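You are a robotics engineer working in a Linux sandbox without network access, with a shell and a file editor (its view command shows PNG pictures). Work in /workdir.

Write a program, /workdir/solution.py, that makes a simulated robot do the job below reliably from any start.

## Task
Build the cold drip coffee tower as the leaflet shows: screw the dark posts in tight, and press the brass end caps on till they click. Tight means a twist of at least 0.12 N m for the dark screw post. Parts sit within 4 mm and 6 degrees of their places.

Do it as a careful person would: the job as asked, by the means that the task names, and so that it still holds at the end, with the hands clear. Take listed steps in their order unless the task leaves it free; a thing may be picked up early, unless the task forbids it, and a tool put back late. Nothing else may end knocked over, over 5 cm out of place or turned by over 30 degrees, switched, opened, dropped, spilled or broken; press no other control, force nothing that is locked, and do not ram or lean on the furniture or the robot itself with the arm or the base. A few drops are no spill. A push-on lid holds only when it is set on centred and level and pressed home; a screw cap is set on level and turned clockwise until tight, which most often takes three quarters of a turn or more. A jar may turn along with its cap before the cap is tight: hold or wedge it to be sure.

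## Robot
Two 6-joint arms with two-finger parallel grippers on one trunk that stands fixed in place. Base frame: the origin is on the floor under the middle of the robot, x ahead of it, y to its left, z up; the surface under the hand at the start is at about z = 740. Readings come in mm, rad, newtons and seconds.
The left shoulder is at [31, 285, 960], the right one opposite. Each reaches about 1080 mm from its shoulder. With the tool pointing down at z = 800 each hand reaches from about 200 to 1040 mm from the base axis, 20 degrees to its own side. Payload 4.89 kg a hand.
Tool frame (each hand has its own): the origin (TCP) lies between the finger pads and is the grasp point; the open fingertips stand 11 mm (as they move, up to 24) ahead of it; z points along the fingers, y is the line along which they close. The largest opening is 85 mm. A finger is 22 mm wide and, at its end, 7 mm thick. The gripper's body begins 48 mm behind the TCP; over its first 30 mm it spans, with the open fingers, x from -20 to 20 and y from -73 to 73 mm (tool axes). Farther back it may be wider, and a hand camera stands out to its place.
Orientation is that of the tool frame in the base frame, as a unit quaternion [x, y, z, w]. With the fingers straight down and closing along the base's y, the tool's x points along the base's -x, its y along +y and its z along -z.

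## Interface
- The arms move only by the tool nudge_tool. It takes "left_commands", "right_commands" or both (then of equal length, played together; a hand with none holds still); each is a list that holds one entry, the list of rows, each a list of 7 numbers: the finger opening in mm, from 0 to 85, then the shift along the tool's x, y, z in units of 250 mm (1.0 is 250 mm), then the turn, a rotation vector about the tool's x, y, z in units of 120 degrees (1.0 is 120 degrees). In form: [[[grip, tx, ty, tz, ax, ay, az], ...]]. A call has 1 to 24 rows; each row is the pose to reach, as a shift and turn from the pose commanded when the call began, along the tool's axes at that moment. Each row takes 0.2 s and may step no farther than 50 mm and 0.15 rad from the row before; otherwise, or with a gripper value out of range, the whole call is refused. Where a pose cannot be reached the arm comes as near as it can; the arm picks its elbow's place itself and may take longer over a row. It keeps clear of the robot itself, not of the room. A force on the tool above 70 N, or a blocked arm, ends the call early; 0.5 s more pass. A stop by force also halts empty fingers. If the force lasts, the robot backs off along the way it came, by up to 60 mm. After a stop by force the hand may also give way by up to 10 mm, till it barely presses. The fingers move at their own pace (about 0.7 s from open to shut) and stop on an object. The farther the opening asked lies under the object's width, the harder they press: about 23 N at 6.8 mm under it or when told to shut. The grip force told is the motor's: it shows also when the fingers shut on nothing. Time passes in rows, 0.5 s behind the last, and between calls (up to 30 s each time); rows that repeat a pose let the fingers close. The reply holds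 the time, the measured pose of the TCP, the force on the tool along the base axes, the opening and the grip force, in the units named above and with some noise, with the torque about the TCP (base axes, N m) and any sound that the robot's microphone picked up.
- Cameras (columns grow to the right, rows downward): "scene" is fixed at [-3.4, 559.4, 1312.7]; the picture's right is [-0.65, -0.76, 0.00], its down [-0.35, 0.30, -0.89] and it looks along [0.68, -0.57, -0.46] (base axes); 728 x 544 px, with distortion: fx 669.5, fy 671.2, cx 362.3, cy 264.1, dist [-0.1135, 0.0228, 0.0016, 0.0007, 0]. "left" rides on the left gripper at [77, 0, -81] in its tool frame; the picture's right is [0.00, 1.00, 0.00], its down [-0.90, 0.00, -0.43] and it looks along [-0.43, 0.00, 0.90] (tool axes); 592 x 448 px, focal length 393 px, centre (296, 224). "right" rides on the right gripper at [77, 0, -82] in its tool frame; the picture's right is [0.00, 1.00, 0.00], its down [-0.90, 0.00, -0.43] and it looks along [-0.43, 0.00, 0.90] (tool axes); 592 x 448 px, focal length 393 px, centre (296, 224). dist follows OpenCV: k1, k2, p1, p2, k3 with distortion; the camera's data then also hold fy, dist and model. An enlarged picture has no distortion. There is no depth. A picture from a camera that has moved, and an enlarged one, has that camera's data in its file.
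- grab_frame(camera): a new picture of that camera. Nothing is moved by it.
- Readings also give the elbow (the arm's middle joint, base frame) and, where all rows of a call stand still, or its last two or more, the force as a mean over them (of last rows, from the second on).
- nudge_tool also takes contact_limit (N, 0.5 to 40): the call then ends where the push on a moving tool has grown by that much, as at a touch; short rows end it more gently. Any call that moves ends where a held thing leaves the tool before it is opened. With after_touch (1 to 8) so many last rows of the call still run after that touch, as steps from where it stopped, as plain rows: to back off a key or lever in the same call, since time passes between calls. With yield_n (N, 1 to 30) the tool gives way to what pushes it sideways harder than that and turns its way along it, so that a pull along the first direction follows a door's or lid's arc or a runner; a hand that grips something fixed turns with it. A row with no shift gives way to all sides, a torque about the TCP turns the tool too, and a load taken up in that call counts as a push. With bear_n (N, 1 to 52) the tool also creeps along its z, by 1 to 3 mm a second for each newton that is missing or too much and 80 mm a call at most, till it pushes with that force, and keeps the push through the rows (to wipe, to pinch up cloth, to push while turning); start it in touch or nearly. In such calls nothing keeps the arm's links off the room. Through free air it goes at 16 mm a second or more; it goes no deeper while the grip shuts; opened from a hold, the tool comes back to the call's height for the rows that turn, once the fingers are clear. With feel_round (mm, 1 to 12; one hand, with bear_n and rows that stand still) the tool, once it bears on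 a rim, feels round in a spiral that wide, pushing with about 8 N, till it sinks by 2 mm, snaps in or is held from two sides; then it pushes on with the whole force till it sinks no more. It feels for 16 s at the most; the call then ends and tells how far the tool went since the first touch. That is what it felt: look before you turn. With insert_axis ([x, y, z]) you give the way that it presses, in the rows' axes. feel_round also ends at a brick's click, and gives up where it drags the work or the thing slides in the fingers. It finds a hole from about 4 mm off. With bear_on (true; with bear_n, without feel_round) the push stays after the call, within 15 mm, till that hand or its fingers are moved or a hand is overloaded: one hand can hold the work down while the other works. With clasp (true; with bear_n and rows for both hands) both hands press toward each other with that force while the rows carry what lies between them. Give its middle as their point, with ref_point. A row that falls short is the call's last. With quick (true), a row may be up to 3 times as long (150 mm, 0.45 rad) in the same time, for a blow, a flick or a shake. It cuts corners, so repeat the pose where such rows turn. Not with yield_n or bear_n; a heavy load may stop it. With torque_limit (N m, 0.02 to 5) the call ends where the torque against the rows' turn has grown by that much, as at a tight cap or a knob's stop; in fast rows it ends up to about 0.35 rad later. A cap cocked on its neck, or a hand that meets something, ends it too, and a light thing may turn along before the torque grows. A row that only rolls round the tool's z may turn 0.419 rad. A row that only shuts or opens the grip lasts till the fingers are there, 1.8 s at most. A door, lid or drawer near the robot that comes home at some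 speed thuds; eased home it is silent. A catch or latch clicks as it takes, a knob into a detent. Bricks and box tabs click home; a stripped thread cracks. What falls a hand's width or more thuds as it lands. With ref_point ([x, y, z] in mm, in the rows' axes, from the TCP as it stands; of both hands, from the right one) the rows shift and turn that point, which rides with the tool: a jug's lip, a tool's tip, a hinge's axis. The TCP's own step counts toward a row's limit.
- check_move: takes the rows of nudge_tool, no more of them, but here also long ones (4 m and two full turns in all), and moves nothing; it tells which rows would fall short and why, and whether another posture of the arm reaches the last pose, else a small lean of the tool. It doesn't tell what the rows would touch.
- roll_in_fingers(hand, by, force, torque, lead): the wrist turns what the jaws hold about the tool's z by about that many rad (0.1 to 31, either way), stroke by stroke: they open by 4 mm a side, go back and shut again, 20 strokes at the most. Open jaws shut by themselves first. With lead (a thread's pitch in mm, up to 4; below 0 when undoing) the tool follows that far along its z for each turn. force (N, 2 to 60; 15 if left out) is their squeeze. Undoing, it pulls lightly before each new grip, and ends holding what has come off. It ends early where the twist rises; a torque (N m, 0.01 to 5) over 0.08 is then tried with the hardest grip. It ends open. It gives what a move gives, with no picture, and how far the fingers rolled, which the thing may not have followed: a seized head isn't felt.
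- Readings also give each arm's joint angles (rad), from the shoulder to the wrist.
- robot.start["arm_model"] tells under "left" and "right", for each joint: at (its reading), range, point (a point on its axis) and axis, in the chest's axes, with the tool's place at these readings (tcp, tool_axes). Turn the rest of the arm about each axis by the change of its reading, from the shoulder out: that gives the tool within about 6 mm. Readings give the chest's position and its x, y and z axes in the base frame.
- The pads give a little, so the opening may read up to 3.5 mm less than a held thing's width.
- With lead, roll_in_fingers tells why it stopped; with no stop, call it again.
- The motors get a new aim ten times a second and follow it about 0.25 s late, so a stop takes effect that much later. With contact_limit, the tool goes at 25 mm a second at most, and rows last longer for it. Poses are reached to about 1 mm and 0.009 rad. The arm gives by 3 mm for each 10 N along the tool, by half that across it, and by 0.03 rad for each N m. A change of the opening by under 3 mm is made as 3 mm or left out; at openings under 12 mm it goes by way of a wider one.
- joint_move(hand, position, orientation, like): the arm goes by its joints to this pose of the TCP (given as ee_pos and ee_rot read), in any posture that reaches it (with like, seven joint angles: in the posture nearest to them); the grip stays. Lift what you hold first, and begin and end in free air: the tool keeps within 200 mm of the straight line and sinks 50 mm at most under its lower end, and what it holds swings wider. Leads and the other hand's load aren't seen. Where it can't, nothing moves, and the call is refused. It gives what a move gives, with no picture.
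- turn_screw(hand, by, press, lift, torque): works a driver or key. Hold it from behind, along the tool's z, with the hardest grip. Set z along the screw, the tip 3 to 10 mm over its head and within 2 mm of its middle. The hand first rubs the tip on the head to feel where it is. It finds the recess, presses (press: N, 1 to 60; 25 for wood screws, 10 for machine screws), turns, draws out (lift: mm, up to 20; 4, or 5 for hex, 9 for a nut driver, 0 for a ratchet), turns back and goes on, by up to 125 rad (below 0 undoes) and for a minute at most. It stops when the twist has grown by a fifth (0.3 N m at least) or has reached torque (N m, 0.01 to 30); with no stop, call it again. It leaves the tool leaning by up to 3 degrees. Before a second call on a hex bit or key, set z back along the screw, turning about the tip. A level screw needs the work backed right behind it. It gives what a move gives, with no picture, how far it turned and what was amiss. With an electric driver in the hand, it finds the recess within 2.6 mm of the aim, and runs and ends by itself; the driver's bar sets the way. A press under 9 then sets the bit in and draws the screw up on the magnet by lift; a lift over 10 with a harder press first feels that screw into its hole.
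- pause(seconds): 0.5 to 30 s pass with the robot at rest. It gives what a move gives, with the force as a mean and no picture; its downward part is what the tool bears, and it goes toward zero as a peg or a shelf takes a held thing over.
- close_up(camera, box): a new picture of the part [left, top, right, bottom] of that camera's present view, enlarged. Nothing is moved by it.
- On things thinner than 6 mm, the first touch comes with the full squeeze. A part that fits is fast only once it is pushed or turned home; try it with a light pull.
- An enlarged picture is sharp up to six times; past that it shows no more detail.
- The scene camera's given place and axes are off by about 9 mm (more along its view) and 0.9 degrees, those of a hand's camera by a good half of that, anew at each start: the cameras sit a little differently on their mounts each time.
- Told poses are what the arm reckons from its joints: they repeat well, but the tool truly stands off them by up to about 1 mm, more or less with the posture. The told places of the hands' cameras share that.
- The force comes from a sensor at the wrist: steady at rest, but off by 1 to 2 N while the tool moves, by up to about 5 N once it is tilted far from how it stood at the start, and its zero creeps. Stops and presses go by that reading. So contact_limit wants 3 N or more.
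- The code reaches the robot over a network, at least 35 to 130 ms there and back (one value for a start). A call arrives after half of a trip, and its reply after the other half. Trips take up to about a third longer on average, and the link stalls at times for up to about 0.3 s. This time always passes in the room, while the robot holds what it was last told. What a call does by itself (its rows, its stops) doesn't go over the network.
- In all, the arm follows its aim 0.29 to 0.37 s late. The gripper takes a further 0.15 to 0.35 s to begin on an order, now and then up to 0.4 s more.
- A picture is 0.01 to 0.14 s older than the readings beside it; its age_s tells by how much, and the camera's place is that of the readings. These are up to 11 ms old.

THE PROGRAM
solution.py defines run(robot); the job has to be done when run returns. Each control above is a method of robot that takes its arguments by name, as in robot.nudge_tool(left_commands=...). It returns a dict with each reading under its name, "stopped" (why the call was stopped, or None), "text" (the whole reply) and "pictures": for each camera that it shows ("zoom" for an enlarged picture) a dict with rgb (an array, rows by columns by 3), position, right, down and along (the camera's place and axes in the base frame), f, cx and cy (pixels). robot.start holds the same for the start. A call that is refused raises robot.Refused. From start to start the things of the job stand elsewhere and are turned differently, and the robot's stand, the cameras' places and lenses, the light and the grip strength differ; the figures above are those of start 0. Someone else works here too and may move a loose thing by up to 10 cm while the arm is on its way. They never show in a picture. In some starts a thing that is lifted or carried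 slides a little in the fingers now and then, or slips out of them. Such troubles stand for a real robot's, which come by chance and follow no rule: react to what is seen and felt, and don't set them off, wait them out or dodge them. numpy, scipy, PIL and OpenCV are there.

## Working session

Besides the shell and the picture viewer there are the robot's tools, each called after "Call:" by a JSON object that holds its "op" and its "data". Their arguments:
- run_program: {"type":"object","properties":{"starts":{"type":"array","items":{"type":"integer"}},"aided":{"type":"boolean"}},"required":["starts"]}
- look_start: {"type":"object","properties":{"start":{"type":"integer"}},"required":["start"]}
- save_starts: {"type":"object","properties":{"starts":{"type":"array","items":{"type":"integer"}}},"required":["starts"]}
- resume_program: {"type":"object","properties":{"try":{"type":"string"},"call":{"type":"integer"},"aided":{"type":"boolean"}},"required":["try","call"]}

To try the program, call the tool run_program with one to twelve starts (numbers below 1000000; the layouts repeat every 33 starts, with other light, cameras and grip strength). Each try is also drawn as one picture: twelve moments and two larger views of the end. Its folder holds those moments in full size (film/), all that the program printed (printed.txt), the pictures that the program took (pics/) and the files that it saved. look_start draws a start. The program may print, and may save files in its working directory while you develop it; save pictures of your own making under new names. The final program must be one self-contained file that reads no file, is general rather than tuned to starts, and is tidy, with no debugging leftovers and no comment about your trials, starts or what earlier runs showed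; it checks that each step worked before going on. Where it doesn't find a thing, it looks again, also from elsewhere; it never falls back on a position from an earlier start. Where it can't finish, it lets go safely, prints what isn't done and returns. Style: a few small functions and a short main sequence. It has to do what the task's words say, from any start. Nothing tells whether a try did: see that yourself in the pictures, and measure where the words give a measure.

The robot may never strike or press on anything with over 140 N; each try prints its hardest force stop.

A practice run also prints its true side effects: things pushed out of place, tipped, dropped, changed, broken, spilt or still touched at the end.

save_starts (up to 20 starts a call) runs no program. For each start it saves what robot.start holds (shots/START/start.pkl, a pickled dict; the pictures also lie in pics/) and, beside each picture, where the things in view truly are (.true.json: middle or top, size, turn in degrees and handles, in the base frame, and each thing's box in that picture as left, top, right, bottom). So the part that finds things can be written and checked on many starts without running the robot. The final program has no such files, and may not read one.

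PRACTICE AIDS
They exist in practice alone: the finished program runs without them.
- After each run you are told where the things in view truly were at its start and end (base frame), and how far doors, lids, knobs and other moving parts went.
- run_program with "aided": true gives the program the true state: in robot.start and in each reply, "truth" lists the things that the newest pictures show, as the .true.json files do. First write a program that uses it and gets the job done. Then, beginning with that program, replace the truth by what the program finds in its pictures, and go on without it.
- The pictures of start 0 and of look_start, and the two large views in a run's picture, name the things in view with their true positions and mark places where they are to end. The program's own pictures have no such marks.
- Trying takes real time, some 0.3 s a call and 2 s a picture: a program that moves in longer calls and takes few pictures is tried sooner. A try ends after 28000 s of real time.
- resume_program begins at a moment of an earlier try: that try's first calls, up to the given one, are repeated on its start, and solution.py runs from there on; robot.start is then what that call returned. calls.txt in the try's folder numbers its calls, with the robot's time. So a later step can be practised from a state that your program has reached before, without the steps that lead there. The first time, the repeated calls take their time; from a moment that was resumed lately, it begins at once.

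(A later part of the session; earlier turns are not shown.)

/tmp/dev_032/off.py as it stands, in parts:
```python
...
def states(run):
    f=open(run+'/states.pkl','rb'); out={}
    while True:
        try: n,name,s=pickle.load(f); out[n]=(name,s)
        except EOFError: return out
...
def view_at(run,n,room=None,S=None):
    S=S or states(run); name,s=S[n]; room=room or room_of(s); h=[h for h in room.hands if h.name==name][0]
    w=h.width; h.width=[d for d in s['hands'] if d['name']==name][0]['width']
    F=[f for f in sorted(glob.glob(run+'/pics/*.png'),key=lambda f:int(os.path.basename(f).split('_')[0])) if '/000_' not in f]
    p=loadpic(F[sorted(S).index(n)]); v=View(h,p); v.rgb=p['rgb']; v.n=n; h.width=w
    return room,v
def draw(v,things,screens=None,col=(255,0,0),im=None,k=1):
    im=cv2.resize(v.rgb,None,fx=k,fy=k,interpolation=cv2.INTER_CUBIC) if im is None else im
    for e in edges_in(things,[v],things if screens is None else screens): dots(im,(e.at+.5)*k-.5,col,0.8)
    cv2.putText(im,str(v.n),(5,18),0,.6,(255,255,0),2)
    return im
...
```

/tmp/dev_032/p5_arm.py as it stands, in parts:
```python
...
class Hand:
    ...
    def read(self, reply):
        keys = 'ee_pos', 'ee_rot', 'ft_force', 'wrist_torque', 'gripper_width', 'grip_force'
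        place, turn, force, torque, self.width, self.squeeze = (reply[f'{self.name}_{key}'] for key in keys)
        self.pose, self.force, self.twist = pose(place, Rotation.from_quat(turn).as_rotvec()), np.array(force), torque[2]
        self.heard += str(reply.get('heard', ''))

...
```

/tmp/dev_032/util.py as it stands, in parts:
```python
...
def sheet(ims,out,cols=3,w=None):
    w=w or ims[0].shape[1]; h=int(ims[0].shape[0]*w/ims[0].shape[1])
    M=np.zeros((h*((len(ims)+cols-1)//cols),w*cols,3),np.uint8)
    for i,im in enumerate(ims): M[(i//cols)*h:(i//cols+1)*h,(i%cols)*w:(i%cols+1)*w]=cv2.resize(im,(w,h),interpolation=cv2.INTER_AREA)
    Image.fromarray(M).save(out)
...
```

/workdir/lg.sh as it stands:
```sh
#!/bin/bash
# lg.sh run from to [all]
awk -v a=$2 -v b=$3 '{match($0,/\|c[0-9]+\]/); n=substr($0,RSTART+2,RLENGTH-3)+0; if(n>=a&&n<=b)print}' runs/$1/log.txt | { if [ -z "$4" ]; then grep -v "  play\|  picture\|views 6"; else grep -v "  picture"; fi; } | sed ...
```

```bash
cd /workdir; ./lg.sh 032_start222 690 1130 | cut -c1-220 | head -150
```

```text
c692] lower high 0.1 
c695] follow base 8 0.73 moved [-0.1 0.6 0. ] [0. 0. 0.1] (900.1 49.8 740.0 y-7.3 t0.0) 
c695] follow pale post 1 0.80 moved [0.2 0.2 0. ] (834.7 103.2 875.0 y-7.3 t0.0) 
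c695] install DONE pale post (834.4 103.6 875.0 y-7.3 t0.0) 3.0s
c695] best_plan pale post cost 0.4 left w22 hc0.0 from (869.7 168.5 760.0 y-88.6 t0.0) pick (869.2 169.4 877.6 y-59 t15) lift 55 place (822.2 14.9 992.6 y-37 t15) drop 65 stro
c701] follow pale post 1 0.73 moved [ 0.2 -0.3 0. ] (869.9 168.2 760.0 y-88.6 t0.0) 
c710] inspect_load pale post slid 0.0 nominal 2.0s
c710] follow base 9 0.74 moved [ 0.3 -0.4 0. ] (900.5 49.4 740.0 y-7.3 t0.0) 
c715] lower high 0.6 
c718] follow base 9 0.74 moved [ 0.2 -0. 0. ] [ 0. 0. -0.1] (900.6 49.4 740.0 y-7.3 t0.0) 
c718] follow pale post 1 0.83 moved [ 0.6 -0. 0. ] (824.0 13.8 875.0 y-7.3 t0.0) 
c718] install DONE pale post (823.5 13.9 875.0 y-7.3 t0.0) 3.7s
c718] best_plan plate cost 4.3 left w42 hc2.0 from (631.7 -254.4 754.0 y-83.4 t0.0) pick (672.1 -247.4 767.0 y-83 t16) lift 35 place (903.6 90.3 1024.0 y-7 t16) drop 45 stroke
c723] follow plate 1 0.88 moved [0.4 0.5 0. ] [ 0. 0. -0.1] (632.1 -253.9 754.0 y-83.5 t0.0) 
c733] inspect_load plate slid -3.0 nominal 
c733] PRINT Trouble: the plate has shifted in the fingers.
c788] find plate (633.0 -252.7 754.0 y95.8 t0.0) 0.90 
c795] find plate (633.1 -252.9 754.0 y-84.2 t0.0) 0.95 1.0s
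c795] best_plan plate cost 4.3 left w42 hc2.0 from (633.1 -252.9 754.0 y-84.2 t0.0) pick (673.7 -246.5 767.0 y-84 t16) lift 35 place (903.6 90.2 1024.0 y-7 t16) drop 45 stroke
c798] follow base 10 0.81 moved [0.4 0.2 0. ] (901.0 49.5 740.0 y-7.4 t0.0) 
c802] follow plate 1 0.85 moved [0.3 0.7 0. ] [ 0. 0. -0.1] (633.5 -252.3 754.0 y-84.3 t0.0) 
c812] inspect_load plate slid -0.5 nominal 
c816] lower high 20.0 
c818] inspect_load plate slid -0.5 nominal 
c822] lower high 17.8 
c824] inspect_load plate slid -1.0 nominal 
c824] PRINT Trouble: the plate has shifted in the fingers.
c878] find plate (634.7 -250.8 754.0 y95.0 t0.0) 0.90 
c885] find plate (634.8 -250.8 754.0 y94.9 t0.0) 0.94 
c885] best_plan plate cost 5.7 left w42 hc2.0 from (634.8 -250.8 754.0 y94.9 t0.0) pick (675.4 -245.0 767.0 y-85 t16) lift 35 place (903.7 90.2 1024.0 y-7 t16) drop 45 stroke 
c888] follow base 10 0.80 moved [0.2 0.1 0. ] [ 0. 0. -0.1] (900.9 49.4 740.0 y-7.4 t0.0) 
c892] follow plate 1 0.88 moved [0.5 0.3 0. ] [ 0. 0. -0.1] (635.2 -250.5 754.0 y94.8 t0.0) 
c902] inspect_load plate slid -0.5 nominal 
c907] lower high 20.8 
c909] inspect_load plate slid -1.0 nominal 
c914] lower high 19.4 
c916] inspect_load plate slid -1.0 nominal 
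c916] PRINT Trouble: the plate has shifted in the fingers.
c970] find plate (635.8 -249.4 754.0 y94.8 t0.0) 0.91 
c977] find plate (635.9 -249.7 754.0 y94.8 t0.0) 0.93 
c977] best_plan plate cost 6.9 left w42 hc3.0 from (635.9 -249.7 754.0 y94.8 t0.0) pick (594.8 -249.7 766.6 y-85 t24) lift 35 place (892.1 9.0 1023.6 y-7 t24) drop 45 stroke 0
c980] follow base 10 0.81 moved [0.2 0.2 0. ] [ 0. 0. -0.1] (900.8 49.4 740.0 y-7.4 t0.0) 
c984] follow plate 1 0.81 moved [0.4 0.9 0. ] [ 0. 0. -0.1] (636.3 -248.8 754.0 y94.6 t0.0) 
c994] inspect_load plate slid 0.0 nominal 
c997] lower high -0.3 
c1000] follow base 10 0.70 moved [-0.1 -0.1 0. ] [0. 0. 0.2] (900.7 49.3 740.0 y-7.2 t0.0) 
c1000] follow plate 1 0.62 moved [-0.5 -0.4 0. ] (900.3 49.0 1011.0 y-7.4 t0.0) 
c1000] install DONE plate (900.3 49.0 1011.0 y-7.4 t0.0) 2.6s
c1000] best_plan cap cost 5.1 left w22 hc2.9 from (899.2 438.0 740.0 y0.0 t0.0) pick (887.2 438.0 772.0 y0 t45) lift 35 place (968.2 92.2 1053.0 y-37 t45) drop 35 stroke 0.0 3
c1005] follow cap 1 0.86 moved [-0.7 -0.3 0. ] (898.5 437.7 740.0 y0.0 t0.0) 
c1015] inspect_load cap slid 0.0 nominal 
c1015] follow base 11 0.60 moved [-0.3 0.5 0. ] [ 0. 0. -0.2] (900.4 49.8 740.0 y-7.5 t0.0) 
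c1020] lower high 0.6 
c1022] press_home True 
c1025] follow base 11 0.63 moved [-1.6 0.6 0. ] [0. 0. 0.2] (898.8 50.4 740.0 y-7.3 t0.0) 
c1025] follow cap 1 0.83 moved [-1.9 1.1 0. ] (975.8 86.2 1021.0 y-7.5 t0.0) 
c1025] install DONE cap (975.9 85.9 1021.0 y-7.3 t0.0) 1.9s
c1025] best_plan cap cost 5.2 right w22 hc2.9 from (622.6 389.4 740.0 y0.0 t0.0) pick (614.0 380.8 772.0 y45 t45) lift 35 place (953.4 -8.0 1053.0 y23 t45) drop 35 stroke 0.0 
c1028] follow base 11 0.76 moved [ 1.4 -1.8 0. ] (900.2 48.6 740.0 y-7.2 t0.0) 
c1032] follow cap 1 0.81 moved [1.3 0.5 0. ] (623.8 389.9 740.0 y0.0 t0.0) 
c1042] inspect_load cap slid 0.0 nominal 
c1042] follow base 11 0.72 moved [ 0.7 -0.7 0. ] [0. 0. 0.7] (900.9 47.9 740.0 y-6.5 t0.0) 
c1045] lower high 1.8 
c1048] press_home False 
c1051] inspect_load cap slid 0.0 nominal 
c1051] follow base 11 0.68 moved [-0.2 0.2 0. ] [ 0. 0. -0.7] (900.7 48.1 740.0 y-7.2 t0.0) 
c1056] lower high 1.8 
c1058] press_home False 
c1061] inspect_load cap slid 0.0 nominal 
c1061] follow base 11 0.71 moved [-0.6 0. 0. ] [ 0. 0. -0.2] (900.1 48.1 740.0 y-7.5 t0.0) 
c1066] lower high 11.7 
c1068] inspect_load cap slid 0.0 nominal 
c1068] follow base 11 0.71 moved [ 0. -0. 0.] (900.2 48.1 740.0 y-7.5 t0.0) 
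c1072] lower high 1.5 
c1074] press_home False 
c1077] inspect_load cap slid 0.0 nominal 
c1077] follow base 11 0.63 moved [0.5 0.1 0. ] [ 0. 0. -0.1] (900.6 48.2 740.0 y-7.6 t0.0) 
c1080] lower high 1.5 
c1082] press_home False 
c1085] inspect_load cap slid 0.0 nominal 
c1085] follow base 11 0.68 moved [1.1 0.1 0. ] [0. 0. 0.5] (901.8 48.3 740.0 y-7.1 t0.0) 
c1088] lower high 12.0 
c1090] inspect_load cap slid 0.0 nominal 
c1090] follow base 11 0.66 moved [-0.1 0.4 0. ] [0. 0. 0.3] (901.6 48.7 740.0 y-6.8 t0.0) 
c1095] lower high 11.7 
c1097] inspect_load cap slid 0.0 nominal 
c1097] follow base 11 0.68 moved [-0.3 -0.6 0. ] [ 0. 0. -0.1] (901.3 48.1 740.0 y-7.0 t0.0) 
c1102] lower high 1.6 
c1104] press_home False 
c1107] inspect_load cap slid -1.0 nominal 
c1107] follow base 11 0.21 moved [0. 0. 0.] (901.3 48.1 740.0 y-7.0 t0.0) 
c1107] PRINT Trouble: the tower is not where it was.
c1111] PRINT Trouble: the right hand met something.
c1115] PRINT Trouble: the right hand met something.
```

```bash
cd /workdir; ./lg.sh 032_start222 1000 1130 all | cut -c1-260 | head -170
```

```text
c1000] follow base 10 0.70 moved [-0.1 -0.1 0. ] [0. 0. 0.2] (900.7 49.3 740.0 y-7.2 t0.0) 
c1000] follow plate 1 0.62 moved [-0.5 -0.4 0. ] (900.3 49.0 1011.0 y-7.4 t0.0) 
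c1000] install DONE plate (900.3 49.0 1011.0 y-7.4 t0.0) 2.6s
c1000] best_plan cap cost 5.1 left w22 hc2.9 from (899.2 438.0 740.0 y0.0 t0.0) pick (887.2 438.0 772.0 y0 t45) lift 35 place (968.2 92.2 1053.0 y-37 t45) drop 35 stroke 0.0 3
c1001] play l 1 (863.6 13.5 1087.2 y-7 t24) err [-0.1 -0.1 0. ] g35 w35.6 sq0 [1.3, 0.5, -0.7] tw -0.05 
c1002] play l 13 (838.3 438.2 1086.6 y0 t45) err [ 0.6 0.2 -0.6] g35 w35.6 sq0 [1.4, -0.5, -0.5] tw 0.06 
c1003] play l 8 (838.2 437.9 871.2 y-0 t45) err [ 0.5 -0.1 -0.3] g35 w35.6 sq0 [1.1, -0.4, -0.9] tw 0.08 
c1004] play l 12 {'contact_limit': 12} (837.6 437.7 821.6 y0 t45) err [-0.1 -0.3 0.1] g35 w35.6 sq0 [1.0, -0.1, -0.6] tw 0.03 
c1005] follow cap 1 0.86 moved [-0.7 -0.3 0. ] (898.5 437.7 740.0 y0.0 t0.0) 
c1006] play l 7 {'contact_limit': 12} (854.4 437.8 803.6 y-0 t45) err [-0.3 0.1 -0.3] g35 w35.6 sq0 [0.8, 0.1, -0.7] tw 0.01 
c1007] play l 14 {'contact_limit': 8} (886.5 437.6 771.8 y-0 t45) err [ 0. -0.1 -0.2] g35 w35.6 sq0 [1.1, -0.7, -1.3] tw 0.1 
c1008] play l 1 (886.5 437.6 772.0 y0 t45) err [0. 0. 0.2] g19 w22.9 sq17 [1.3, -0.4, -1.1] tw 0.08 
c1010] play l 8 (886.7 437.5 807.3 y0 t45) err [ 0.2 -0.1 0.3] g19 w22.9 sq17 [0.5, -0.4, -1.0] tw 0.06 
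c1011] play l 5 (886.6 437.6 837.0 y0 t45) err [-0.1 0.1 -0.3] g19 w22.9 sq17 [1.0, -0.1, -1.2] tw 0.02 
c1012] play l 23 (951.9 159.7 837.6 y-37 t45) err [-0.2 -0.6 0.3] g19 w22.9 sq17 [0.5, -0.7, -1.1] tw 0.06 
c1013] play l 20 (952.4 160.7 1088.1 y-37 t45) err [0.3 0.4 0.1] g19 w22.9 sq17 [-0.2, -0.8, -0.8] tw 0.07 
c1014] play l 8 (969.1 92.4 1087.7 y-37 t45) err [ 0.9 0.2 -0.3] g19 w22.9 sq17 [0.5, -0.1, -1.5] tw 0.01 
c1015] inspect_load cap slid 0.0 nominal 
c1015] follow base 11 0.60 moved [-0.3 0.5 0. ] [ 0. 0. -0.2] (900.4 49.8 740.0 y-7.5 t0.0) 
c1016] play l 3 (967.6 92.2 1088.1 y-37 t45) err [-0.4 -0.1 0.1] g19 w22.9 sq17 [0.0, -0.8, -1.2] tw 0.09 
c1017] play l 3 (967.8 92.3 1088.1 y-37 t45) err [-0.2 0. 0.1] g19 w22.9 sq17 [0.0, -0.3, -1.5] tw 0.05 
c1018] play l 3 (967.8 92.4 1088.4 y-37 t45) err [-0.2 0.1 0.4] g19 w22.9 sq18 [-0.2, -0.4, -0.6] tw 0.06 
c1019] play l 13 {'contact_limit': 6} (968.2 92.4 1058.3 y-37 t45) err [0.2 0.1 0.3] g19 w22.9 sq17 [0.2, -1.0, -0.2] tw 0.08 
c1020] play l 15 {'contact_limit': 5} (968.0 92.2 1053.6 y-37 t45) err [ 0. -0.1 10.6] g19 w22.9 sq17 [1.1, -0.2, 0.4] tw -0.04 ose now lies on the row's line, as far along as
c1020] lower high 0.6 
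c1021] play l 1 (968.0 92.1 1053.8 y-37 t45) err [ 0. -0.1 0.2] g0 w22.9 sq36 [0.9, -0.7, -0.1] tw 0.02 
c1022] play l 20 {'contact_limit': 14} (968.4 91.8 1052.6 y-37 t45) err [ 0.4 -0.3 12.8] g0 w22.9 sq36 [-0.5, -1.3, -0.9] tw 0.03 snap ose now lies on the row's line, as far a
c1022] press_home True 
c1023] play l 1 (968.4 91.7 1052.6 y-37 t45) err [ 0. -0.1 0. ] g36 w36.0 sq0 [0.1, -0.6, -0.3] tw 0.06 
c1024] play l 11 {'contact_limit': 15} (929.6 121.1 1102.3 y-37 t45) err [ 0.5 -0.3 -0. ] g36 w36.0 sq0 [0.3, -0.8, -0.7] tw 0.08 
c1025] follow base 11 0.63 moved [-1.6 0.6 0. ] [0. 0. 0.2] (898.8 50.4 740.0 y-7.3 t0.0) 
c1025] follow cap 1 0.83 moved [-1.9 1.1 0. ] (975.8 86.2 1021.0 y-7.5 t0.0) 
c1025] install DONE cap (975.9 85.9 1021.0 y-7.3 t0.0) 1.9s
c1025] best_plan cap cost 5.2 right w22 hc2.9 from (622.6 389.4 740.0 y0.0 t0.0) pick (614.0 380.8 772.0 y45 t45) lift 35 place (953.4 -8.0 1053.0 y23 t45) drop 35 stroke 0.0 
c1026] play l 17 (448.6 448.5 1148.3 y0 t0) err [-1.4 -1.5 -1.7] g36 w36.0 sq0 [0.9, 0.3, 0.1] tw 0.0 
c1027] play r 17 (725.0 50.5 1180.1 y0 t30) err [-0.8 0.5 -1.2] g85 w85.2 sq0 [0.6, -1.4, 0.5] tw 0.1 
c1028] follow base 11 0.76 moved [ 1.4 -1.8 0. ] (900.2 48.6 740.0 y-7.2 t0.0) 
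c1029] play r 1 (725.4 50.6 1180.1 y0 t30) err [0.4 0.1 0. ] g35 w35.3 sq0 [0.9, -1.4, 0.4] tw 0.1 
c1030] play r 13 (593.2 316.4 858.6 y40 t43) err [-0.9 0.9 0.2] g35 w35.3 sq0 [0.3, -2.6, -0.4] tw 0.2 
c1031] play r 12 {'contact_limit': 12} (578.9 345.2 821.7 y45 t45) err [-0.1 -0.6 0.2] g35 w35.3 sq0 [-0.1, -2.3, -0.6] tw 0.13 
c1032] follow cap 1 0.81 moved [1.3 0.5 0. ] (623.8 389.9 740.0 y0.0 t0.0) 
c1033] play r 8 {'contact_limit': 12} (592.9 358.8 804.2 y45 t45) err [ 0.1 -0.1 0.3] g35 w35.3 sq0 [-0.3, -2.4, -0.4] tw 0.11 
c1034] play r 14 {'contact_limit': 8} (615.6 381.9 772.2 y45 t45) err [0.3 0.5 0.2] g35 w35.3 sq0 [-0.2, -2.7, -0.5] tw 0.17 
c1035] play r 1 (615.6 381.8 772.4 y45 t45) err [ 0. -0.1 0.2] g19 w22.3 sq19 [-0.4, -2.3, -0.9] tw 0.12 
c1037] play r 8 (615.8 381.5 806.6 y45 t45) err [ 0.2 -0.3 -0.8] g19 w22.3 sq18 [-0.1, -2.2, -1.7] tw 0.11 
c1038] play r 19 (644.9 229.6 972.6 y25 t39) err [ 0.2 -0.9 -0.3] g19 w22.3 sq18 [0.7, -1.5, -0.4] tw 0.11 
c1039] play r 19 (673.5 79.3 1139.1 y4 t33) err [-0.2 -0.2 -0.2] g19 w22.3 sq18 [0.8, -1.1, 0.1] tw 0.07 
c1040] play r 15 (809.7 -8.8 1090.9 y22 t45) err [-0.4 -0.8 -0.8] g19 w22.3 sq19 [0.2, -1.9, -0.8] tw 0.16 
c1041] play r 13 (953.5 -7.5 1087.9 y23 t45) err [ 0.1 0.5 -0.1] g19 w22.0 sq18 [0.0, -2.1, -0.9] tw 0.18 
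c1042] inspect_load cap slid 0.0 nominal 
c1042] follow base 11 0.72 moved [ 0.7 -0.7 0. ] [0. 0. 0.7] (900.9 47.9 740.0 y-6.5 t0.0) 
c1043] play r 3 (956.1 -9.6 1087.8 y23 t45) err [-0.1 0.1 -0.2] g19 w22.0 sq18 [0.2, -2.1, -0.8] tw 0.18 
c1044] play r 12 {'contact_limit': 6} (956.3 -9.4 1058.3 y23 t45) err [0.1 0.3 0.3] g19 w22.0 sq18 [0.0, -2.0, -0.7] tw 0.18 
c1045] play r 15 {'contact_limit': 5} (956.0 -9.0 1054.8 y23 t45) err [-0.2 0.7 11.8] g19 w22.0 sq18 [0.4, -2.2, 2.2] tw 0.22 ose now lies on the row's line, as far along as t
c1045] lower high 1.8 
c1046] play r 1 (955.7 -9.0 1054.8 y23 t45) err [-0.3 0. 0. ] g0 w22.0 sq36 [0.6, -2.0, 2.5] tw 0.22 
c1047] play r 20 {'contact_limit': 14} (955.4 -10.0 1054.4 y23 t46) err [-0.3 -1. 13.6] g0 w22.0 sq36 [-0.1, -1.8, 3.9] tw 0.2 ose now lies on the row's line, as far along as 
c1048] play r 20 {'contact_limit': 24} (954.3 -9.9 1053.2 y23 t47) err [-1.1 0.1 12.8] g0 w22.0 sq36 [1.5, -1.3, 21.6] tw 0.21 
c1048] press_home False 
c1049] play r 8 (957.8 -9.9 1073.9 y23 t44) err [ 1.6 -0.2 -14.1] g0 w22.0 sq37 [0.5, -2.0, -0.9] tw 0.17 
c1050] play r 5 (956.5 -10.1 1087.9 y23 t44) err [ 0.3 -0.4 -0.1] g0 w22.0 sq37 [0.3, -2.4, -0.8] tw 0.19 
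c1051] inspect_load cap slid 0.0 nominal 
c1051] follow base 11 0.68 moved [-0.2 0.2 0. ] [ 0. 0. -0.7] (900.7 48.1 740.0 y-7.2 t0.0) 
c1052] play r 3 (955.0 -10.3 1088.4 y23 t46) err [-0.4 -0. 0.4] g0 w22.0 sq36 [0.4, -2.4, -0.5] tw 0.23 
c1053] play r 3 (955.1 -9.8 1087.7 y23 t45) err [-0.3 0.5 -0.3] g0 w22.0 sq36 [0.5, -2.4, -0.4] tw 0.23 
c1054] play r 3 (956.0 -10.3 1087.8 y23 t45) err [ 0.6 -0. -0.2] g0 w22.0 sq36 [-0.2, -2.2, -0.5] tw 0.17 
c1055] play r 12 {'contact_limit': 6} (954.9 -10.1 1058.2 y23 t45) err [-0.5 0.2 0.2] g0 w22.0 sq36 [0.0, -2.4, -0.3] tw 0.23 
c1056] play r 15 {'contact_limit': 5} (954.9 -10.1 1054.8 y23 t45) err [-0.5 0.2 11.8] g0 w22.0 sq36 [0.4, -1.8, 1.9] tw 0.19 ose now lies on the row's line, as far along as t
c1056] lower high 1.8 
c1057] play r 20 {'contact_limit': 14} (954.2 -10.6 1054.5 y23 t46) err [-0.7 -0.5 13.7] g0 w22.0 sq37 [0.1, -1.8, 3.3] tw 0.22 ose now lies on the row's line, as far along as
c1058] play r 20 {'contact_limit': 24} (953.1 -10.8 1053.4 y23 t46) err [-1.1 -0.2 12.9] g0 w22.0 sq36 [1.7, -1.2, 20.0] tw 0.23 
c1058] press_home False 
c1059] play r 8 (956.9 -9.6 1073.6 y23 t44) err [ 1.5 0.7 -14.4] g0 w22.0 sq36 [0.0, -2.2, -1.0] tw 0.17 
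c1060] play r 5 (955.7 -10.9 1088.5 y23 t45) err [ 0.3 -0.6 0.5] g0 w22.0 sq36 [-0.1, -2.5, -1.0] tw 0.2 
c1061] inspect_load cap slid 0.0 nominal 
c1061] follow base 11 0.71 moved [-0.6 0. 0. ] [ 0. 0. -0.2] (900.1 48.1 740.0 y-7.5 t0.0) 
c1062] play r 3 (952.6 -11.1 1087.5 y23 t45) err [-0.2 0.2 -0.5] g0 w22.0 sq36 [0.3, -2.2, -0.7] tw 0.19 
c1063] play r 3 (952.6 -11.1 1087.5 y23 t45) err [-0.2 0.2 -0.5] g0 w22.0 sq37 [0.1, -2.5, -1.0] tw 0.22 
c1064] play r 3 (953.4 -11.7 1089.1 y23 t45) err [ 0.6 -0.4 1.1] g0 w22.0 sq37 [-0.2, -2.3, -0.7] tw 0.19 
c1065] play r 13 {'contact_limit': 6} (952.3 -11.6 1064.7 y23 t45) err [-0.5 -0.3 6.7] g0 w22.0 sq36 [0.4, -2.3, 1.1] tw 0.21 ose now lies on the row's line, as far along as t
c1066] play r 5 {'contact_limit': 6} (951.9 -11.7 1064.7 y23 t45) err [-0.9 -0.4 6.7] g0 w22.0 sq36 [0.4, -2.5, 1.0] tw 0.24 ose now lies on the row's line, as far along as th
c1066] lower high 11.7 
c1067] play r 6 (952.5 -10.8 1087.7 y23 t45) err [-0.3 0.5 -0.3] g0 w22.0 sq36 [-0.1, -2.5, -1.3] tw 0.2 
c1068] inspect_load cap slid 0.0 nominal 
c1068] follow base 11 0.71 moved [ 0. -0. 0.] (900.2 48.1 740.0 y-7.5 t0.0) 
c1069] play r 3 (956.1 -10.1 1087.8 y23 t45) err [-0.4 -0.3 -0.2] g0 w22.0 sq36 [-0.2, -2.6, -0.8] tw 0.23 
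c1070] play r 3 (956.1 -10.1 1087.8 y23 t45) err [-0.4 -0.3 -0.2] g0 w22.0 sq36 [-0.1, -2.5, -1.0] tw 0.21 
c1071] play r 12 {'contact_limit': 6} (956.6 -9.3 1058.7 y23 t45) err [0.1 0.5 0.7] g0 w22.0 sq36 [0.1, -2.5, -0.5] tw 0.25 
c1072] play r 16 {'contact_limit': 5} (956.7 -9.6 1054.5 y23 t45) err [ 0.2 0.2 11.5] g0 w22.0 sq36 [-0.1, -1.7, 1.6] tw 0.19 ose now lies on the row's line, as far along as t
c1072] lower high 1.5 
c1073] play r 20 {'contact_limit': 14} (956.3 -9.8 1054.0 y23 t46) err [-0.4 -0.2 13.5] g0 w22.0 sq36 [0.1, -1.8, 3.3] tw 0.21 ose now lies on the row's line, as far along as 
c1074] play r 20 {'contact_limit': 24} (955.6 -10.2 1053.3 y23 t46) err [-0.7 -0.4 13.3] g0 w22.0 sq36 [1.1, -1.0, 20.4] tw 0.22 
c1074] press_home False 
c1075] play r 8 (957.5 -9.7 1073.3 y23 t44) err [ 1. 0.1 -14.7] g0 w22.0 sq37 [-0.2, -2.2, -1.1] tw 0.17 
c1076] play r 5 (956.7 -9.4 1088.3 y23 t45) err [0.2 0.4 0.3] g0 w22.0 sq36 [-0.2, -2.5, -1.2] tw 0.2 
c1077] inspect_load cap slid 0.0 nominal 
c1077] follow base 11 0.63 moved [0.5 0.1 0. ] [ 0. 0. -0.1] (900.6 48.2 740.0 y-7.6 t0.0) 
c1078] play r 3 (954.5 -9.0 1087.8 y23 t45) err [ 0.3 -0.1 -0.2] g0 w22.0 sq37 [-0.1, -2.3, -0.9] tw 0.18 
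c1079] play r 12 {'contact_limit': 6} (953.8 -8.9 1058.3 y23 t45) err [-0.4 -0. 0.3] g0 w22.0 sq36 [0.3, -2.5, -0.5] tw 0.23 
c1080] play r 15 {'contact_limit': 5} (953.7 -9.0 1054.5 y23 t45) err [-0.5 -0.1 11.5] g0 w22.0 sq36 [0.2, -1.9, 1.5] tw 0.17 ose now lies on the row's line, as far along as t
c1080] lower high 1.5 
c1081] play r 20 {'contact_limit': 14} (953.2 -9.5 1054.4 y23 t46) err [-0.5 -0.5 13.9] g0 w22.0 sq36 [0.6, -2.1, 3.3] tw 0.2 ose now lies on the row's line, as far along as t
c1082] play r 20 {'contact_limit': 24} (952.0 -9.7 1053.3 y23 t46) err [-1.2 -0.2 12.9] g0 w22.0 sq36 [1.6, -1.6, 19.9] tw 0.22 
c1082] press_home False 
c1083] play r 8 (955.7 -8.3 1073.6 y24 t44) err [ 1.5 0.6 -14.4] g0 w22.0 sq37 [-0.2, -2.4, -0.9] tw 0.18 
c1084] play r 5 (954.0 -8.7 1088.1 y23 t45) err [-0.2 0.2 0.1] g0 w22.0 sq37 [0.3, -2.4, -0.9] tw 0.21 
c1085] inspect_load cap slid 0.0 nominal 
c1085] follow base 11 0.68 moved [1.1 0.1 0. ] [0. 0. 0.5] (901.8 48.3 740.0 y-7.1 t0.0) 
c1086] play r 3 (957.7 -12.2 1088.3 y24 t45) err [ 0.3 -0.3 0.3] g0 w22.0 sq36 [-0.2, -2.2, -0.7] tw 0.17 
c1087] play r 13 {'contact_limit': 6} (957.3 -11.9 1065.0 y23 t45) err [-0.1 -0. 7. ] g0 w22.0 sq36 [0.0, -2.7, 0.6] tw 0.24 ose now lies on the row's line, as far along as th
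c1088] play r 5 {'contact_limit': 6} (956.7 -11.8 1065.0 y23 t45) err [-0.7 0.1 7. ] g0 w22.0 sq36 [-0.1, -2.9, 0.6] tw 0.26 ose now lies on the row's line, as far along as th
c1088] lower high 12.0 
c1089] play r 6 (957.3 -12.3 1087.7 y23 t45) err [-0.1 -0.4 -0.3] g0 w22.0 sq36 [0.1, -2.2, -1.3] tw 0.18 
c1090] inspect_load cap slid 0.0 nominal 
c1090] follow base 11 0.66 moved [-0.1 0.4 0. ] [0. 0. 0.3] (901.6 48.7 740.0 y-6.8 t0.0) 
c1091] play r 3 (953.7 -10.6 1088.2 y24 t45) err [0.7 0.3 0.2] g0 w22.0 sq36 [0.0, -2.1, -1.2] tw 0.19 
c1092] play r 3 (953.2 -11.4 1088.3 y23 t45) err [ 0.2 -0.5 0.3] g0 w22.0 sq36 [0.2, -2.3, -1.2] tw 0.2 
c1093] play r 3 (952.5 -10.6 1087.8 y24 t45) err [-0.5 0.3 -0.2] g0 w22.0 sq36 [0.1, -2.6, -0.8] tw 0.23 
c1094] play r 12 {'contact_limit': 6} (952.9 -11.3 1064.6 y24 t45) err [-0.1 -0.4 6.6] g0 w22.0 sq37 [-0.2, -2.0, 0.6] tw 0.19 ose now lies on the row's line, as far along as 
c1095] play r 5 {'contact_limit': 6} (953.0 -10.8 1064.7 y23 t45) err [-0. 0.1 6.7] g0 w22.0 sq37 [0.1, -2.6, 0.0] tw 0.22 ose now lies on the row's line, as far along as the 
c1095] lower high 11.7 
c1096] play r 6 (952.8 -10.9 1087.7 y23 t45) err [-0.2 0. -0.3] g0 w22.0 sq36 [0.2, -2.4, -1.1] tw 0.19 
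c1097] inspect_load cap slid 0.0 nominal 
c1097] follow base 11 0.68 moved [-0.3 -0.6 0. ] [ 0. 0. -0.1] (901.3 48.1 740.0 y-7.0 t0.0) 
c1098] play r 4 (960.5 -8.5 1087.6 y23 t45) err [ 0.5 -0. -0.4] g0 w22.0 sq36 [-0.4, -2.5, -1.1] tw 0.19 
c1099] play r 3 (960.3 -8.5 1088.8 y23 t45) err [ 0.3 -0. 0.8] g0 w22.0 sq37 [-0.2, -2.6, -0.9] tw 0.2 
c1100] play r 3 (960.3 -8.5 1088.7 y23 t45) err [ 0.3 -0. 0.7] g0 w22.0 sq36 [-0.3, -2.5, -0.6] tw 0.19 
c1101] play r 13 {'contact_limit': 6} (959.5 -8.5 1057.4 y23 t45) err [-0.5 -0. -0.6] g0 w22.0 sq37 [-0.6, -2.2, -0.7] tw 0.2 
c1102] play r 14 {'contact_limit': 5} (958.9 -8.5 1054.6 y23 t46) err [-1.1 -0. 11.6] g0 w22.0 sq37 [-0.2, -2.5, 1.4] tw 0.25 ose now lies on the row's line, as far along as t
c1102] lower high 1.6 
c1103] play r 20 {'contact_limit': 14} (959.3 -8.8 1054.7 y24 t45) err [ 0.4 -0.3 14.1] g0 w22.0 sq37 [-0.8, -2.2, 2.1] tw 0.2 ose now lies on the row's line, as far along as 
c1104] play r 20 {'contact_limit': 24} (958.9 -8.6 1052.8 y23 t46) err [-0.4 0.2 12.1] g0 w22.0 sq37 [-0.9, -2.5, 20.9] tw 0.22 
c1104] press_home False 
c1105] play r 8 (962.7 -7.7 1073.7 y24 t44) err [ 2.7 0.8 -14.3] g0 w22.0 sq37 [0.2, -2.2, -3.6] tw 0.19 snap 
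c1106] play r 5 (959.5 -8.7 1087.7 y23 t45) err [-0.5 -0.2 -0.3] g0 w22.0 sq37 [0.1, -2.2, -3.8] tw 0.19 
c1107] inspect_load cap slid -1.0 nominal 
c1107] follow base 11 0.21 moved [0. 0. 0.] (901.3 48.1 740.0 y-7.0 t0.0) 
c1107] PRINT Trouble: the tower is not where it was.
c1108] play r 9 (959.2 -8.8 1127.4 y23 t45) err [-0.3 -0.1 -0.3] g0 w22.0 sq37 [0.1, -2.4, -3.7] tw 0.19 
c1109] play r 5 (934.8 -19.3 1154.6 y23 t45) err [0.2 0.4 0.4] g0 w22.0 sq36 [0.0, -2.0, -3.7] tw 0.16 
c1110] play r 19 (856.4 142.9 1072.9 y36 t45) err [ 14.7 -27.3 14.7] g0 w0.0 sq13 [-0.2, -2.7, -0.6] tw 0.2 thud ng left the tool; the commanded pose is now the measured one
c1111] play r 8 (867.7 118.4 1085.7 y36 t45) err [-0.6 0.1 0.4] g0 w0.0 sq31 [-0.5, -2.2, -1.2] tw 0.11 
c1111] PRINT Trouble: the right hand met something.
c1112] play r 9 (867.6 118.9 1125.6 y36 t45) err [-0.1 0.5 -0.1] g0 w0.0 sq31 [-0.3, -2.4, -1.2] tw 0.13 
c1113] play r 20 (742.1 250.0 965.7 y41 t45) err [ 0.5 -0.3 -0.8] g0 w0.0 sq30 [-0.1, -2.4, -0.9] tw 0.16 
c1114] play r 20 (630.4 359.8 893.5 y42 t45) err [ 14.8 -22. 86.1] g0 w0.0 sq31 [-1.8, -3.0, 0.4] tw 0.07 after the stop); the commanded pose is now the measured one
c1115] play r 7 (650.7 341.7 903.3 y42 t45) err [ 2.9 -0.5 -7.2] g0 w0.0 sq31 [-0.2, -2.6, -1.5] tw 0.11 
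c1115] PRINT Trouble: the right hand met something.
c1116] play r 9 (650.6 342.0 943.3 y42 t45) err [-0.1 0.3 0. ] g0 w0.0 sq31 [-0.2, -2.4, -1.2] tw 0.12 
c1117] play r 13 (616.1 381.6 807.9 y45 t45) err [ 0.5 -0.2 0.5] g0 w0.0 sq31 [0.1, -2.5, -0.5] tw 0.15 
c1118] play r 14 {'contact_limit': 5} (615.5 381.7 774.0 y45 t45) err [-0.4 -0. 0. ] g0 w0.0 sq31 [-0.2, -2.4, -0.6] tw 0.14 
c1119] play r 14 {'contact_limit': 5} (615.9 381.9 765.0 y46 t45) err [ 0.3 0.1 25. ] g0 w0.0 sq31 [-0.5, -2.4, 0.2] tw 0.12 ose now lies on the row's line, as far along as th
c1120] play r 1 (615.8 381.8 765.3 y46 t45) err [-0.1 -0.1 0.3] g13 w12.7 sq0 [-0.2, -2.5, 0.1] tw 0.11 
c1121] play r 11 {'contact_limit': 15} (580.0 347.5 814.0 y46 t45) err [-0.5 0.3 -0.8] g13 w12.7 sq0 [0.2, -2.4, -1.0] tw 0.15 
c1122] play r 1 (580.1 347.5 814.2 y46 t45) err [0.1 0. 0.2] g85 w85.2 sq0 [0.0, -2.1, -1.2] tw 0.11 
c1123] play r 20 (494.8 -293.5 1100.8 y-35 t-10) err [-2.4 0.2 1.5] g85 w85.2 sq0 [0.3, -0.2, 0.1] tw -0.03 
c1125] play r 9 (486.7 -551.1 1098.9 y0 t-10) err [ 0.8 -0.6 -0.4] g85 w85.2 sq0 [0.3, 0.4, 0.5] tw -0.01 
c1127] play r 13 (498.7 -146.3 1099.8 y35 t-10) err [0.9 0.9 0.5] g85 w85.2 sq0 [0.5, -0.2, 0.8] tw 0.01 
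c1129] play r 13 (706.9 -73.4 1098.2 y-35 t-10) err [-0.3 0.3 -1.1] g85 w85.2 sq0 [0.2, -0.6, 0.2] tw -0.02 
```

```bash
cd /workdir; sed -n '1,5p' runs/032_start222/calls.txt; sed -n '1016,1120p' runs/032_start222/calls.txt | cut -c1-330
```

```text
1 2.5 s nudge_tool
2 4.9 s nudge_tool
3 5.1 s grab_frame
4 7.7 s nudge_tool
5 7.8 s grab_frame
1016 2563.0 s nudge_tool
1017 2564.4 s nudge_tool
1018 2565.7 s nudge_tool
1019 2569.1 s nudge_tool
1020 2571.7 s nudge_tool
1021 2573.1 s nudge_tool
1022 2576.8 s nudge_tool
1023 2578.2 s nudge_tool
1024 2581.9 s nudge_tool
1025 2582.0 s grab_frame
1026 2589.9 s nudge_tool
1027 2594.1 s nudge_tool
1028 2594.2 s grab_frame
1029 2596.6 s nudge_tool
1030 2600.0 s nudge_tool
1031 2603.2 s nudge_tool
1032 2603.3 s grab_frame
1033 2605.8 s nudge_tool
1034 2609.3 s nudge_tool
1035 2610.9 s nudge_tool
1036 2611.0 s grab_frame
1037 2613.4 s nudge_tool
1038 2619.3 s nudge_tool
1039 2623.8 s nudge_tool
1040 2627.6 s nudge_tool
1041 2630.9 s nudge_tool
1042 2631.1 s grab_frame
1043 2632.8 s nudge_tool
1044 2635.9 s nudge_tool
1045 2638.5 s nudge_tool
1046 2639.6 s nudge_tool
1047 2643.9 s nudge_tool
1048 2648.6 s nudge_tool
1049 2651.0 s nudge_tool
1050 2652.7 s nudge_tool
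1051 2652.8 s grab_frame
1052 2654.6 s nudge_tool
1053 2655.9 s nudge_tool
1054 2657.3 s nudge_tool
1055 2660.5 s nudge_tool
1056 2662.9 s nudge_tool
1057 2667.2 s nudge_tool
1058 2671.9 s nudge_tool
1059 2674.3 s nudge_tool
1060 2676.1 s nudge_tool
1061 2676.2 s grab_frame
1062 2677.9 s nudge_tool
1063 2679.3 s nudge_tool
1064 2680.7 s nudge_tool
1065 2683.9 s nudge_tool
1066 2685.5 s nudge_tool
1067 2687.5 s nudge_tool
1068 2687.6 s grab_frame
1069 2689.4 s nudge_tool
1070 2690.8 s nudge_tool
1071 2693.9 s nudge_tool
1072 2696.6 s nudge_tool
1073 2700.6 s nudge_tool
1074 2705.3 s nudge_tool
1075 2707.7 s nudge_tool
1076 2709.4 s nudge_tool
1077 2709.6 s grab_frame
1078 2711.3 s nudge_tool
1079 2714.5 s nudge_tool
1080 2717.0 s nudge_tool
1081 2721.2 s nudge_tool
1082 2725.9 s nudge_tool
1083 2728.2 s nudge_tool
1084 2730.0 s nudge_tool
1085 2730.1 s grab_frame
1086 2731.8 s nudge_tool
1087 2735.1 s nudge_tool
1088 2736.7 s nudge_tool
1089 2738.6 s nudge_tool
1090 2738.8 s grab_frame
1091 2740.5 s nudge_tool
1092 2741.8 s nudge_tool
1093 2743.2 s nudge_tool
1094 2746.3 s nudge_tool
1095 2747.9 s nudge_tool
1096 2749.9 s nudge_tool
1097 2750.0 s grab_frame
1098 2752.0 s nudge_tool
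1099 2753.3 s nudge_tool
1100 2754.7 s nudge_tool
1101 2758.3 s nudge_tool
1102 2760.6 s nudge_tool
1103 2764.6 s nudge_tool
1104 2769.4 s nudge_tool
1105 2771.7 s nudge_tool
1106 2773.5 s nudge_tool
1107 2773.6 s grab_frame
1108 2776.6 s nudge_tool
1109 2779.2 s nudge_tool
1110 2782.9 s nudge_tool
1111 2785.3 s nudge_tool
1112 2787.9 s nudge_tool
1113 2792.7 s nudge_tool
1114 2796.6 s nudge_tool
1115 2798.8 s nudge_tool
1116 2801.4 s nudge_tool
1117 2804.8 s nudge_tool
1118 2808.3 s nudge_tool
1119 2810.4 s nudge_tool
1120 2811.8 s nudge_tool
```

```bash
cd /workdir; cat dev/sp.py; cat dev/sg.py | head -40; python dev/sp.py 032_start222 1009 1015 1036 1042 1061 1097; grep -h -B8 "press_home" runs/0{27,30,32}_*/log.txt | grep -E "lower high|press_home" | sed 's/.*\] //' | paste - - | sort | uniq -c | sort -k4 -n | head -60
```

```text
# sp.py run n... : held part pictures, model as stored at the next picture
exec(open('/workdir/dev/off.py').read())
run='runs/'+sys.argv[1]; S=states(run); ns=sorted(S); ims=[]
for a in sys.argv[2:]:
    n=int(a); room,v=view_at(run,n,None,S); h=v.hand; nxt=[d for d in S[ns[min(ns.index(n)+1,len(ns)-1)]][1]['hands'] if d['name']==h.name][0]['load']
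    L=[Thing(h.load.kind,v.tool@(nxt[1] if nxt else h.load.pose))] if h.load else room.things
    ims.append(draw(v,L)[:,100:492])
sheet(ims,'pics/v.png',5,350)
# sg.py run:n[:after] ... : sheet of pictures, with the world known at picture 'after' (none: raw)
exec(open('/workdir/dev/off.py').read())
ims=[]
for a in sys.argv[1:]:
    r,n,*b=a.split(':'); run='runs/'+r; S=states(run); ns=sorted(S); n=min(k for k in ns if k>=int(n))
    room=room_of(S[min([k for k in ns if k>=int(b[0])] or [ns[-1]])][1]) if b else None
    room,v=view_at(run,n,room,S); ims.append(draw(v,room.things if b else []))
sheet(ims,'pics/v.png',3,592)
      1 lower high -6.1 	press_home True 
      1 lower high -0.8 	press_home True 
      1 lower high -0.5 	press_home True 
      2 lower high -0.3 	press_home True 
      1 lower high -0.1 	press_home True 
      1 lower high 0.0 	press_home True 
      3 lower high 0.1 	press_home True 
      6 lower high 0.2 	press_home True 
      8 lower high 0.3 	press_home True 
      8 lower high 0.4 	press_home True 
     11 lower high 0.5 	press_home True 
     19 lower high 0.6 	press_home True 
     15 lower high 0.7 	press_home True 
      9 lower high 0.8 	press_home True 
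     14 lower high 0.9 	press_home True 
      7 lower high 1.0 	press_home True 
      4 lower high 1.1 	press_home True 
      5 lower high 1.2 	press_home True 
      4 lower high 1.3 	press_home True 
      3 lower high 1.4 	press_home True 
      1 lower high 1.5 	press_home True 
      2 lower high 1.5 	press_home False 
      1 lower high 1.6 	press_home False 
      1 lower high 1.6 	press_home True 
      1 lower high 1.7 	press_home True 
      2 lower high 1.8 	press_home False 
      1 lower high 2.0 	press_home True 
```

View /workdir/pics/v.png

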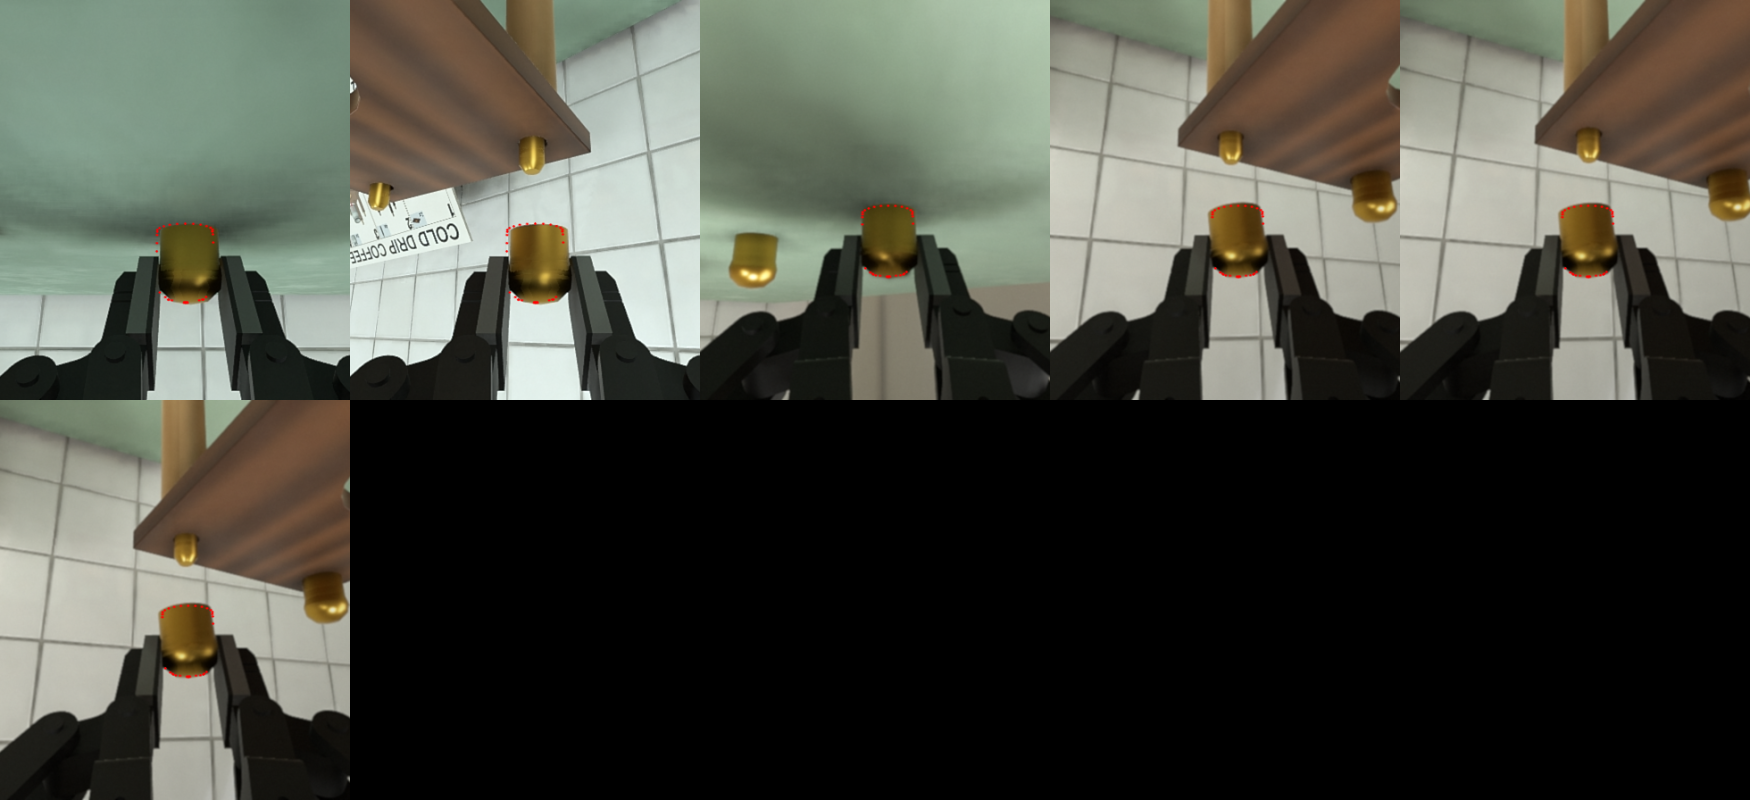

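```bash
cd /workdir; cat > dev/t_b.py <<'E'
exec(open('/workdir/dev/off.py').read())
run='runs/032_start222'; S=states(run); ims=[]
for n in (1036,1042,1051,1097,1107):
    room,v=view_at(run,n,None,S)
    im=draw(v,[])[190:330,240:380]
    ims.append(cv2.resize(im,None,fx=4,fy=4,interpolation=cv2.INTER_CUBIC))
sheet(ims,'pics/v.png',3,560)
E
python dev/t_b.py; grep -n "CAP\b" dev/p2_kinds.py
```

```text
169:CAP = Round('cap', ('brass',), [
189:KIT = BOARDS + [LEAFLET, RACK] + 4 * [DARK_POST, PALE_POST] + [STAND, BASKET, CARAFE, GLOBE, FUNNEL, LID, SCREEN] + 4 * [CAP]
204:    (CAP, CORNERS, 281), (GLOBE, MIDDLE, 240), (LID, MIDDLE, 358),
```

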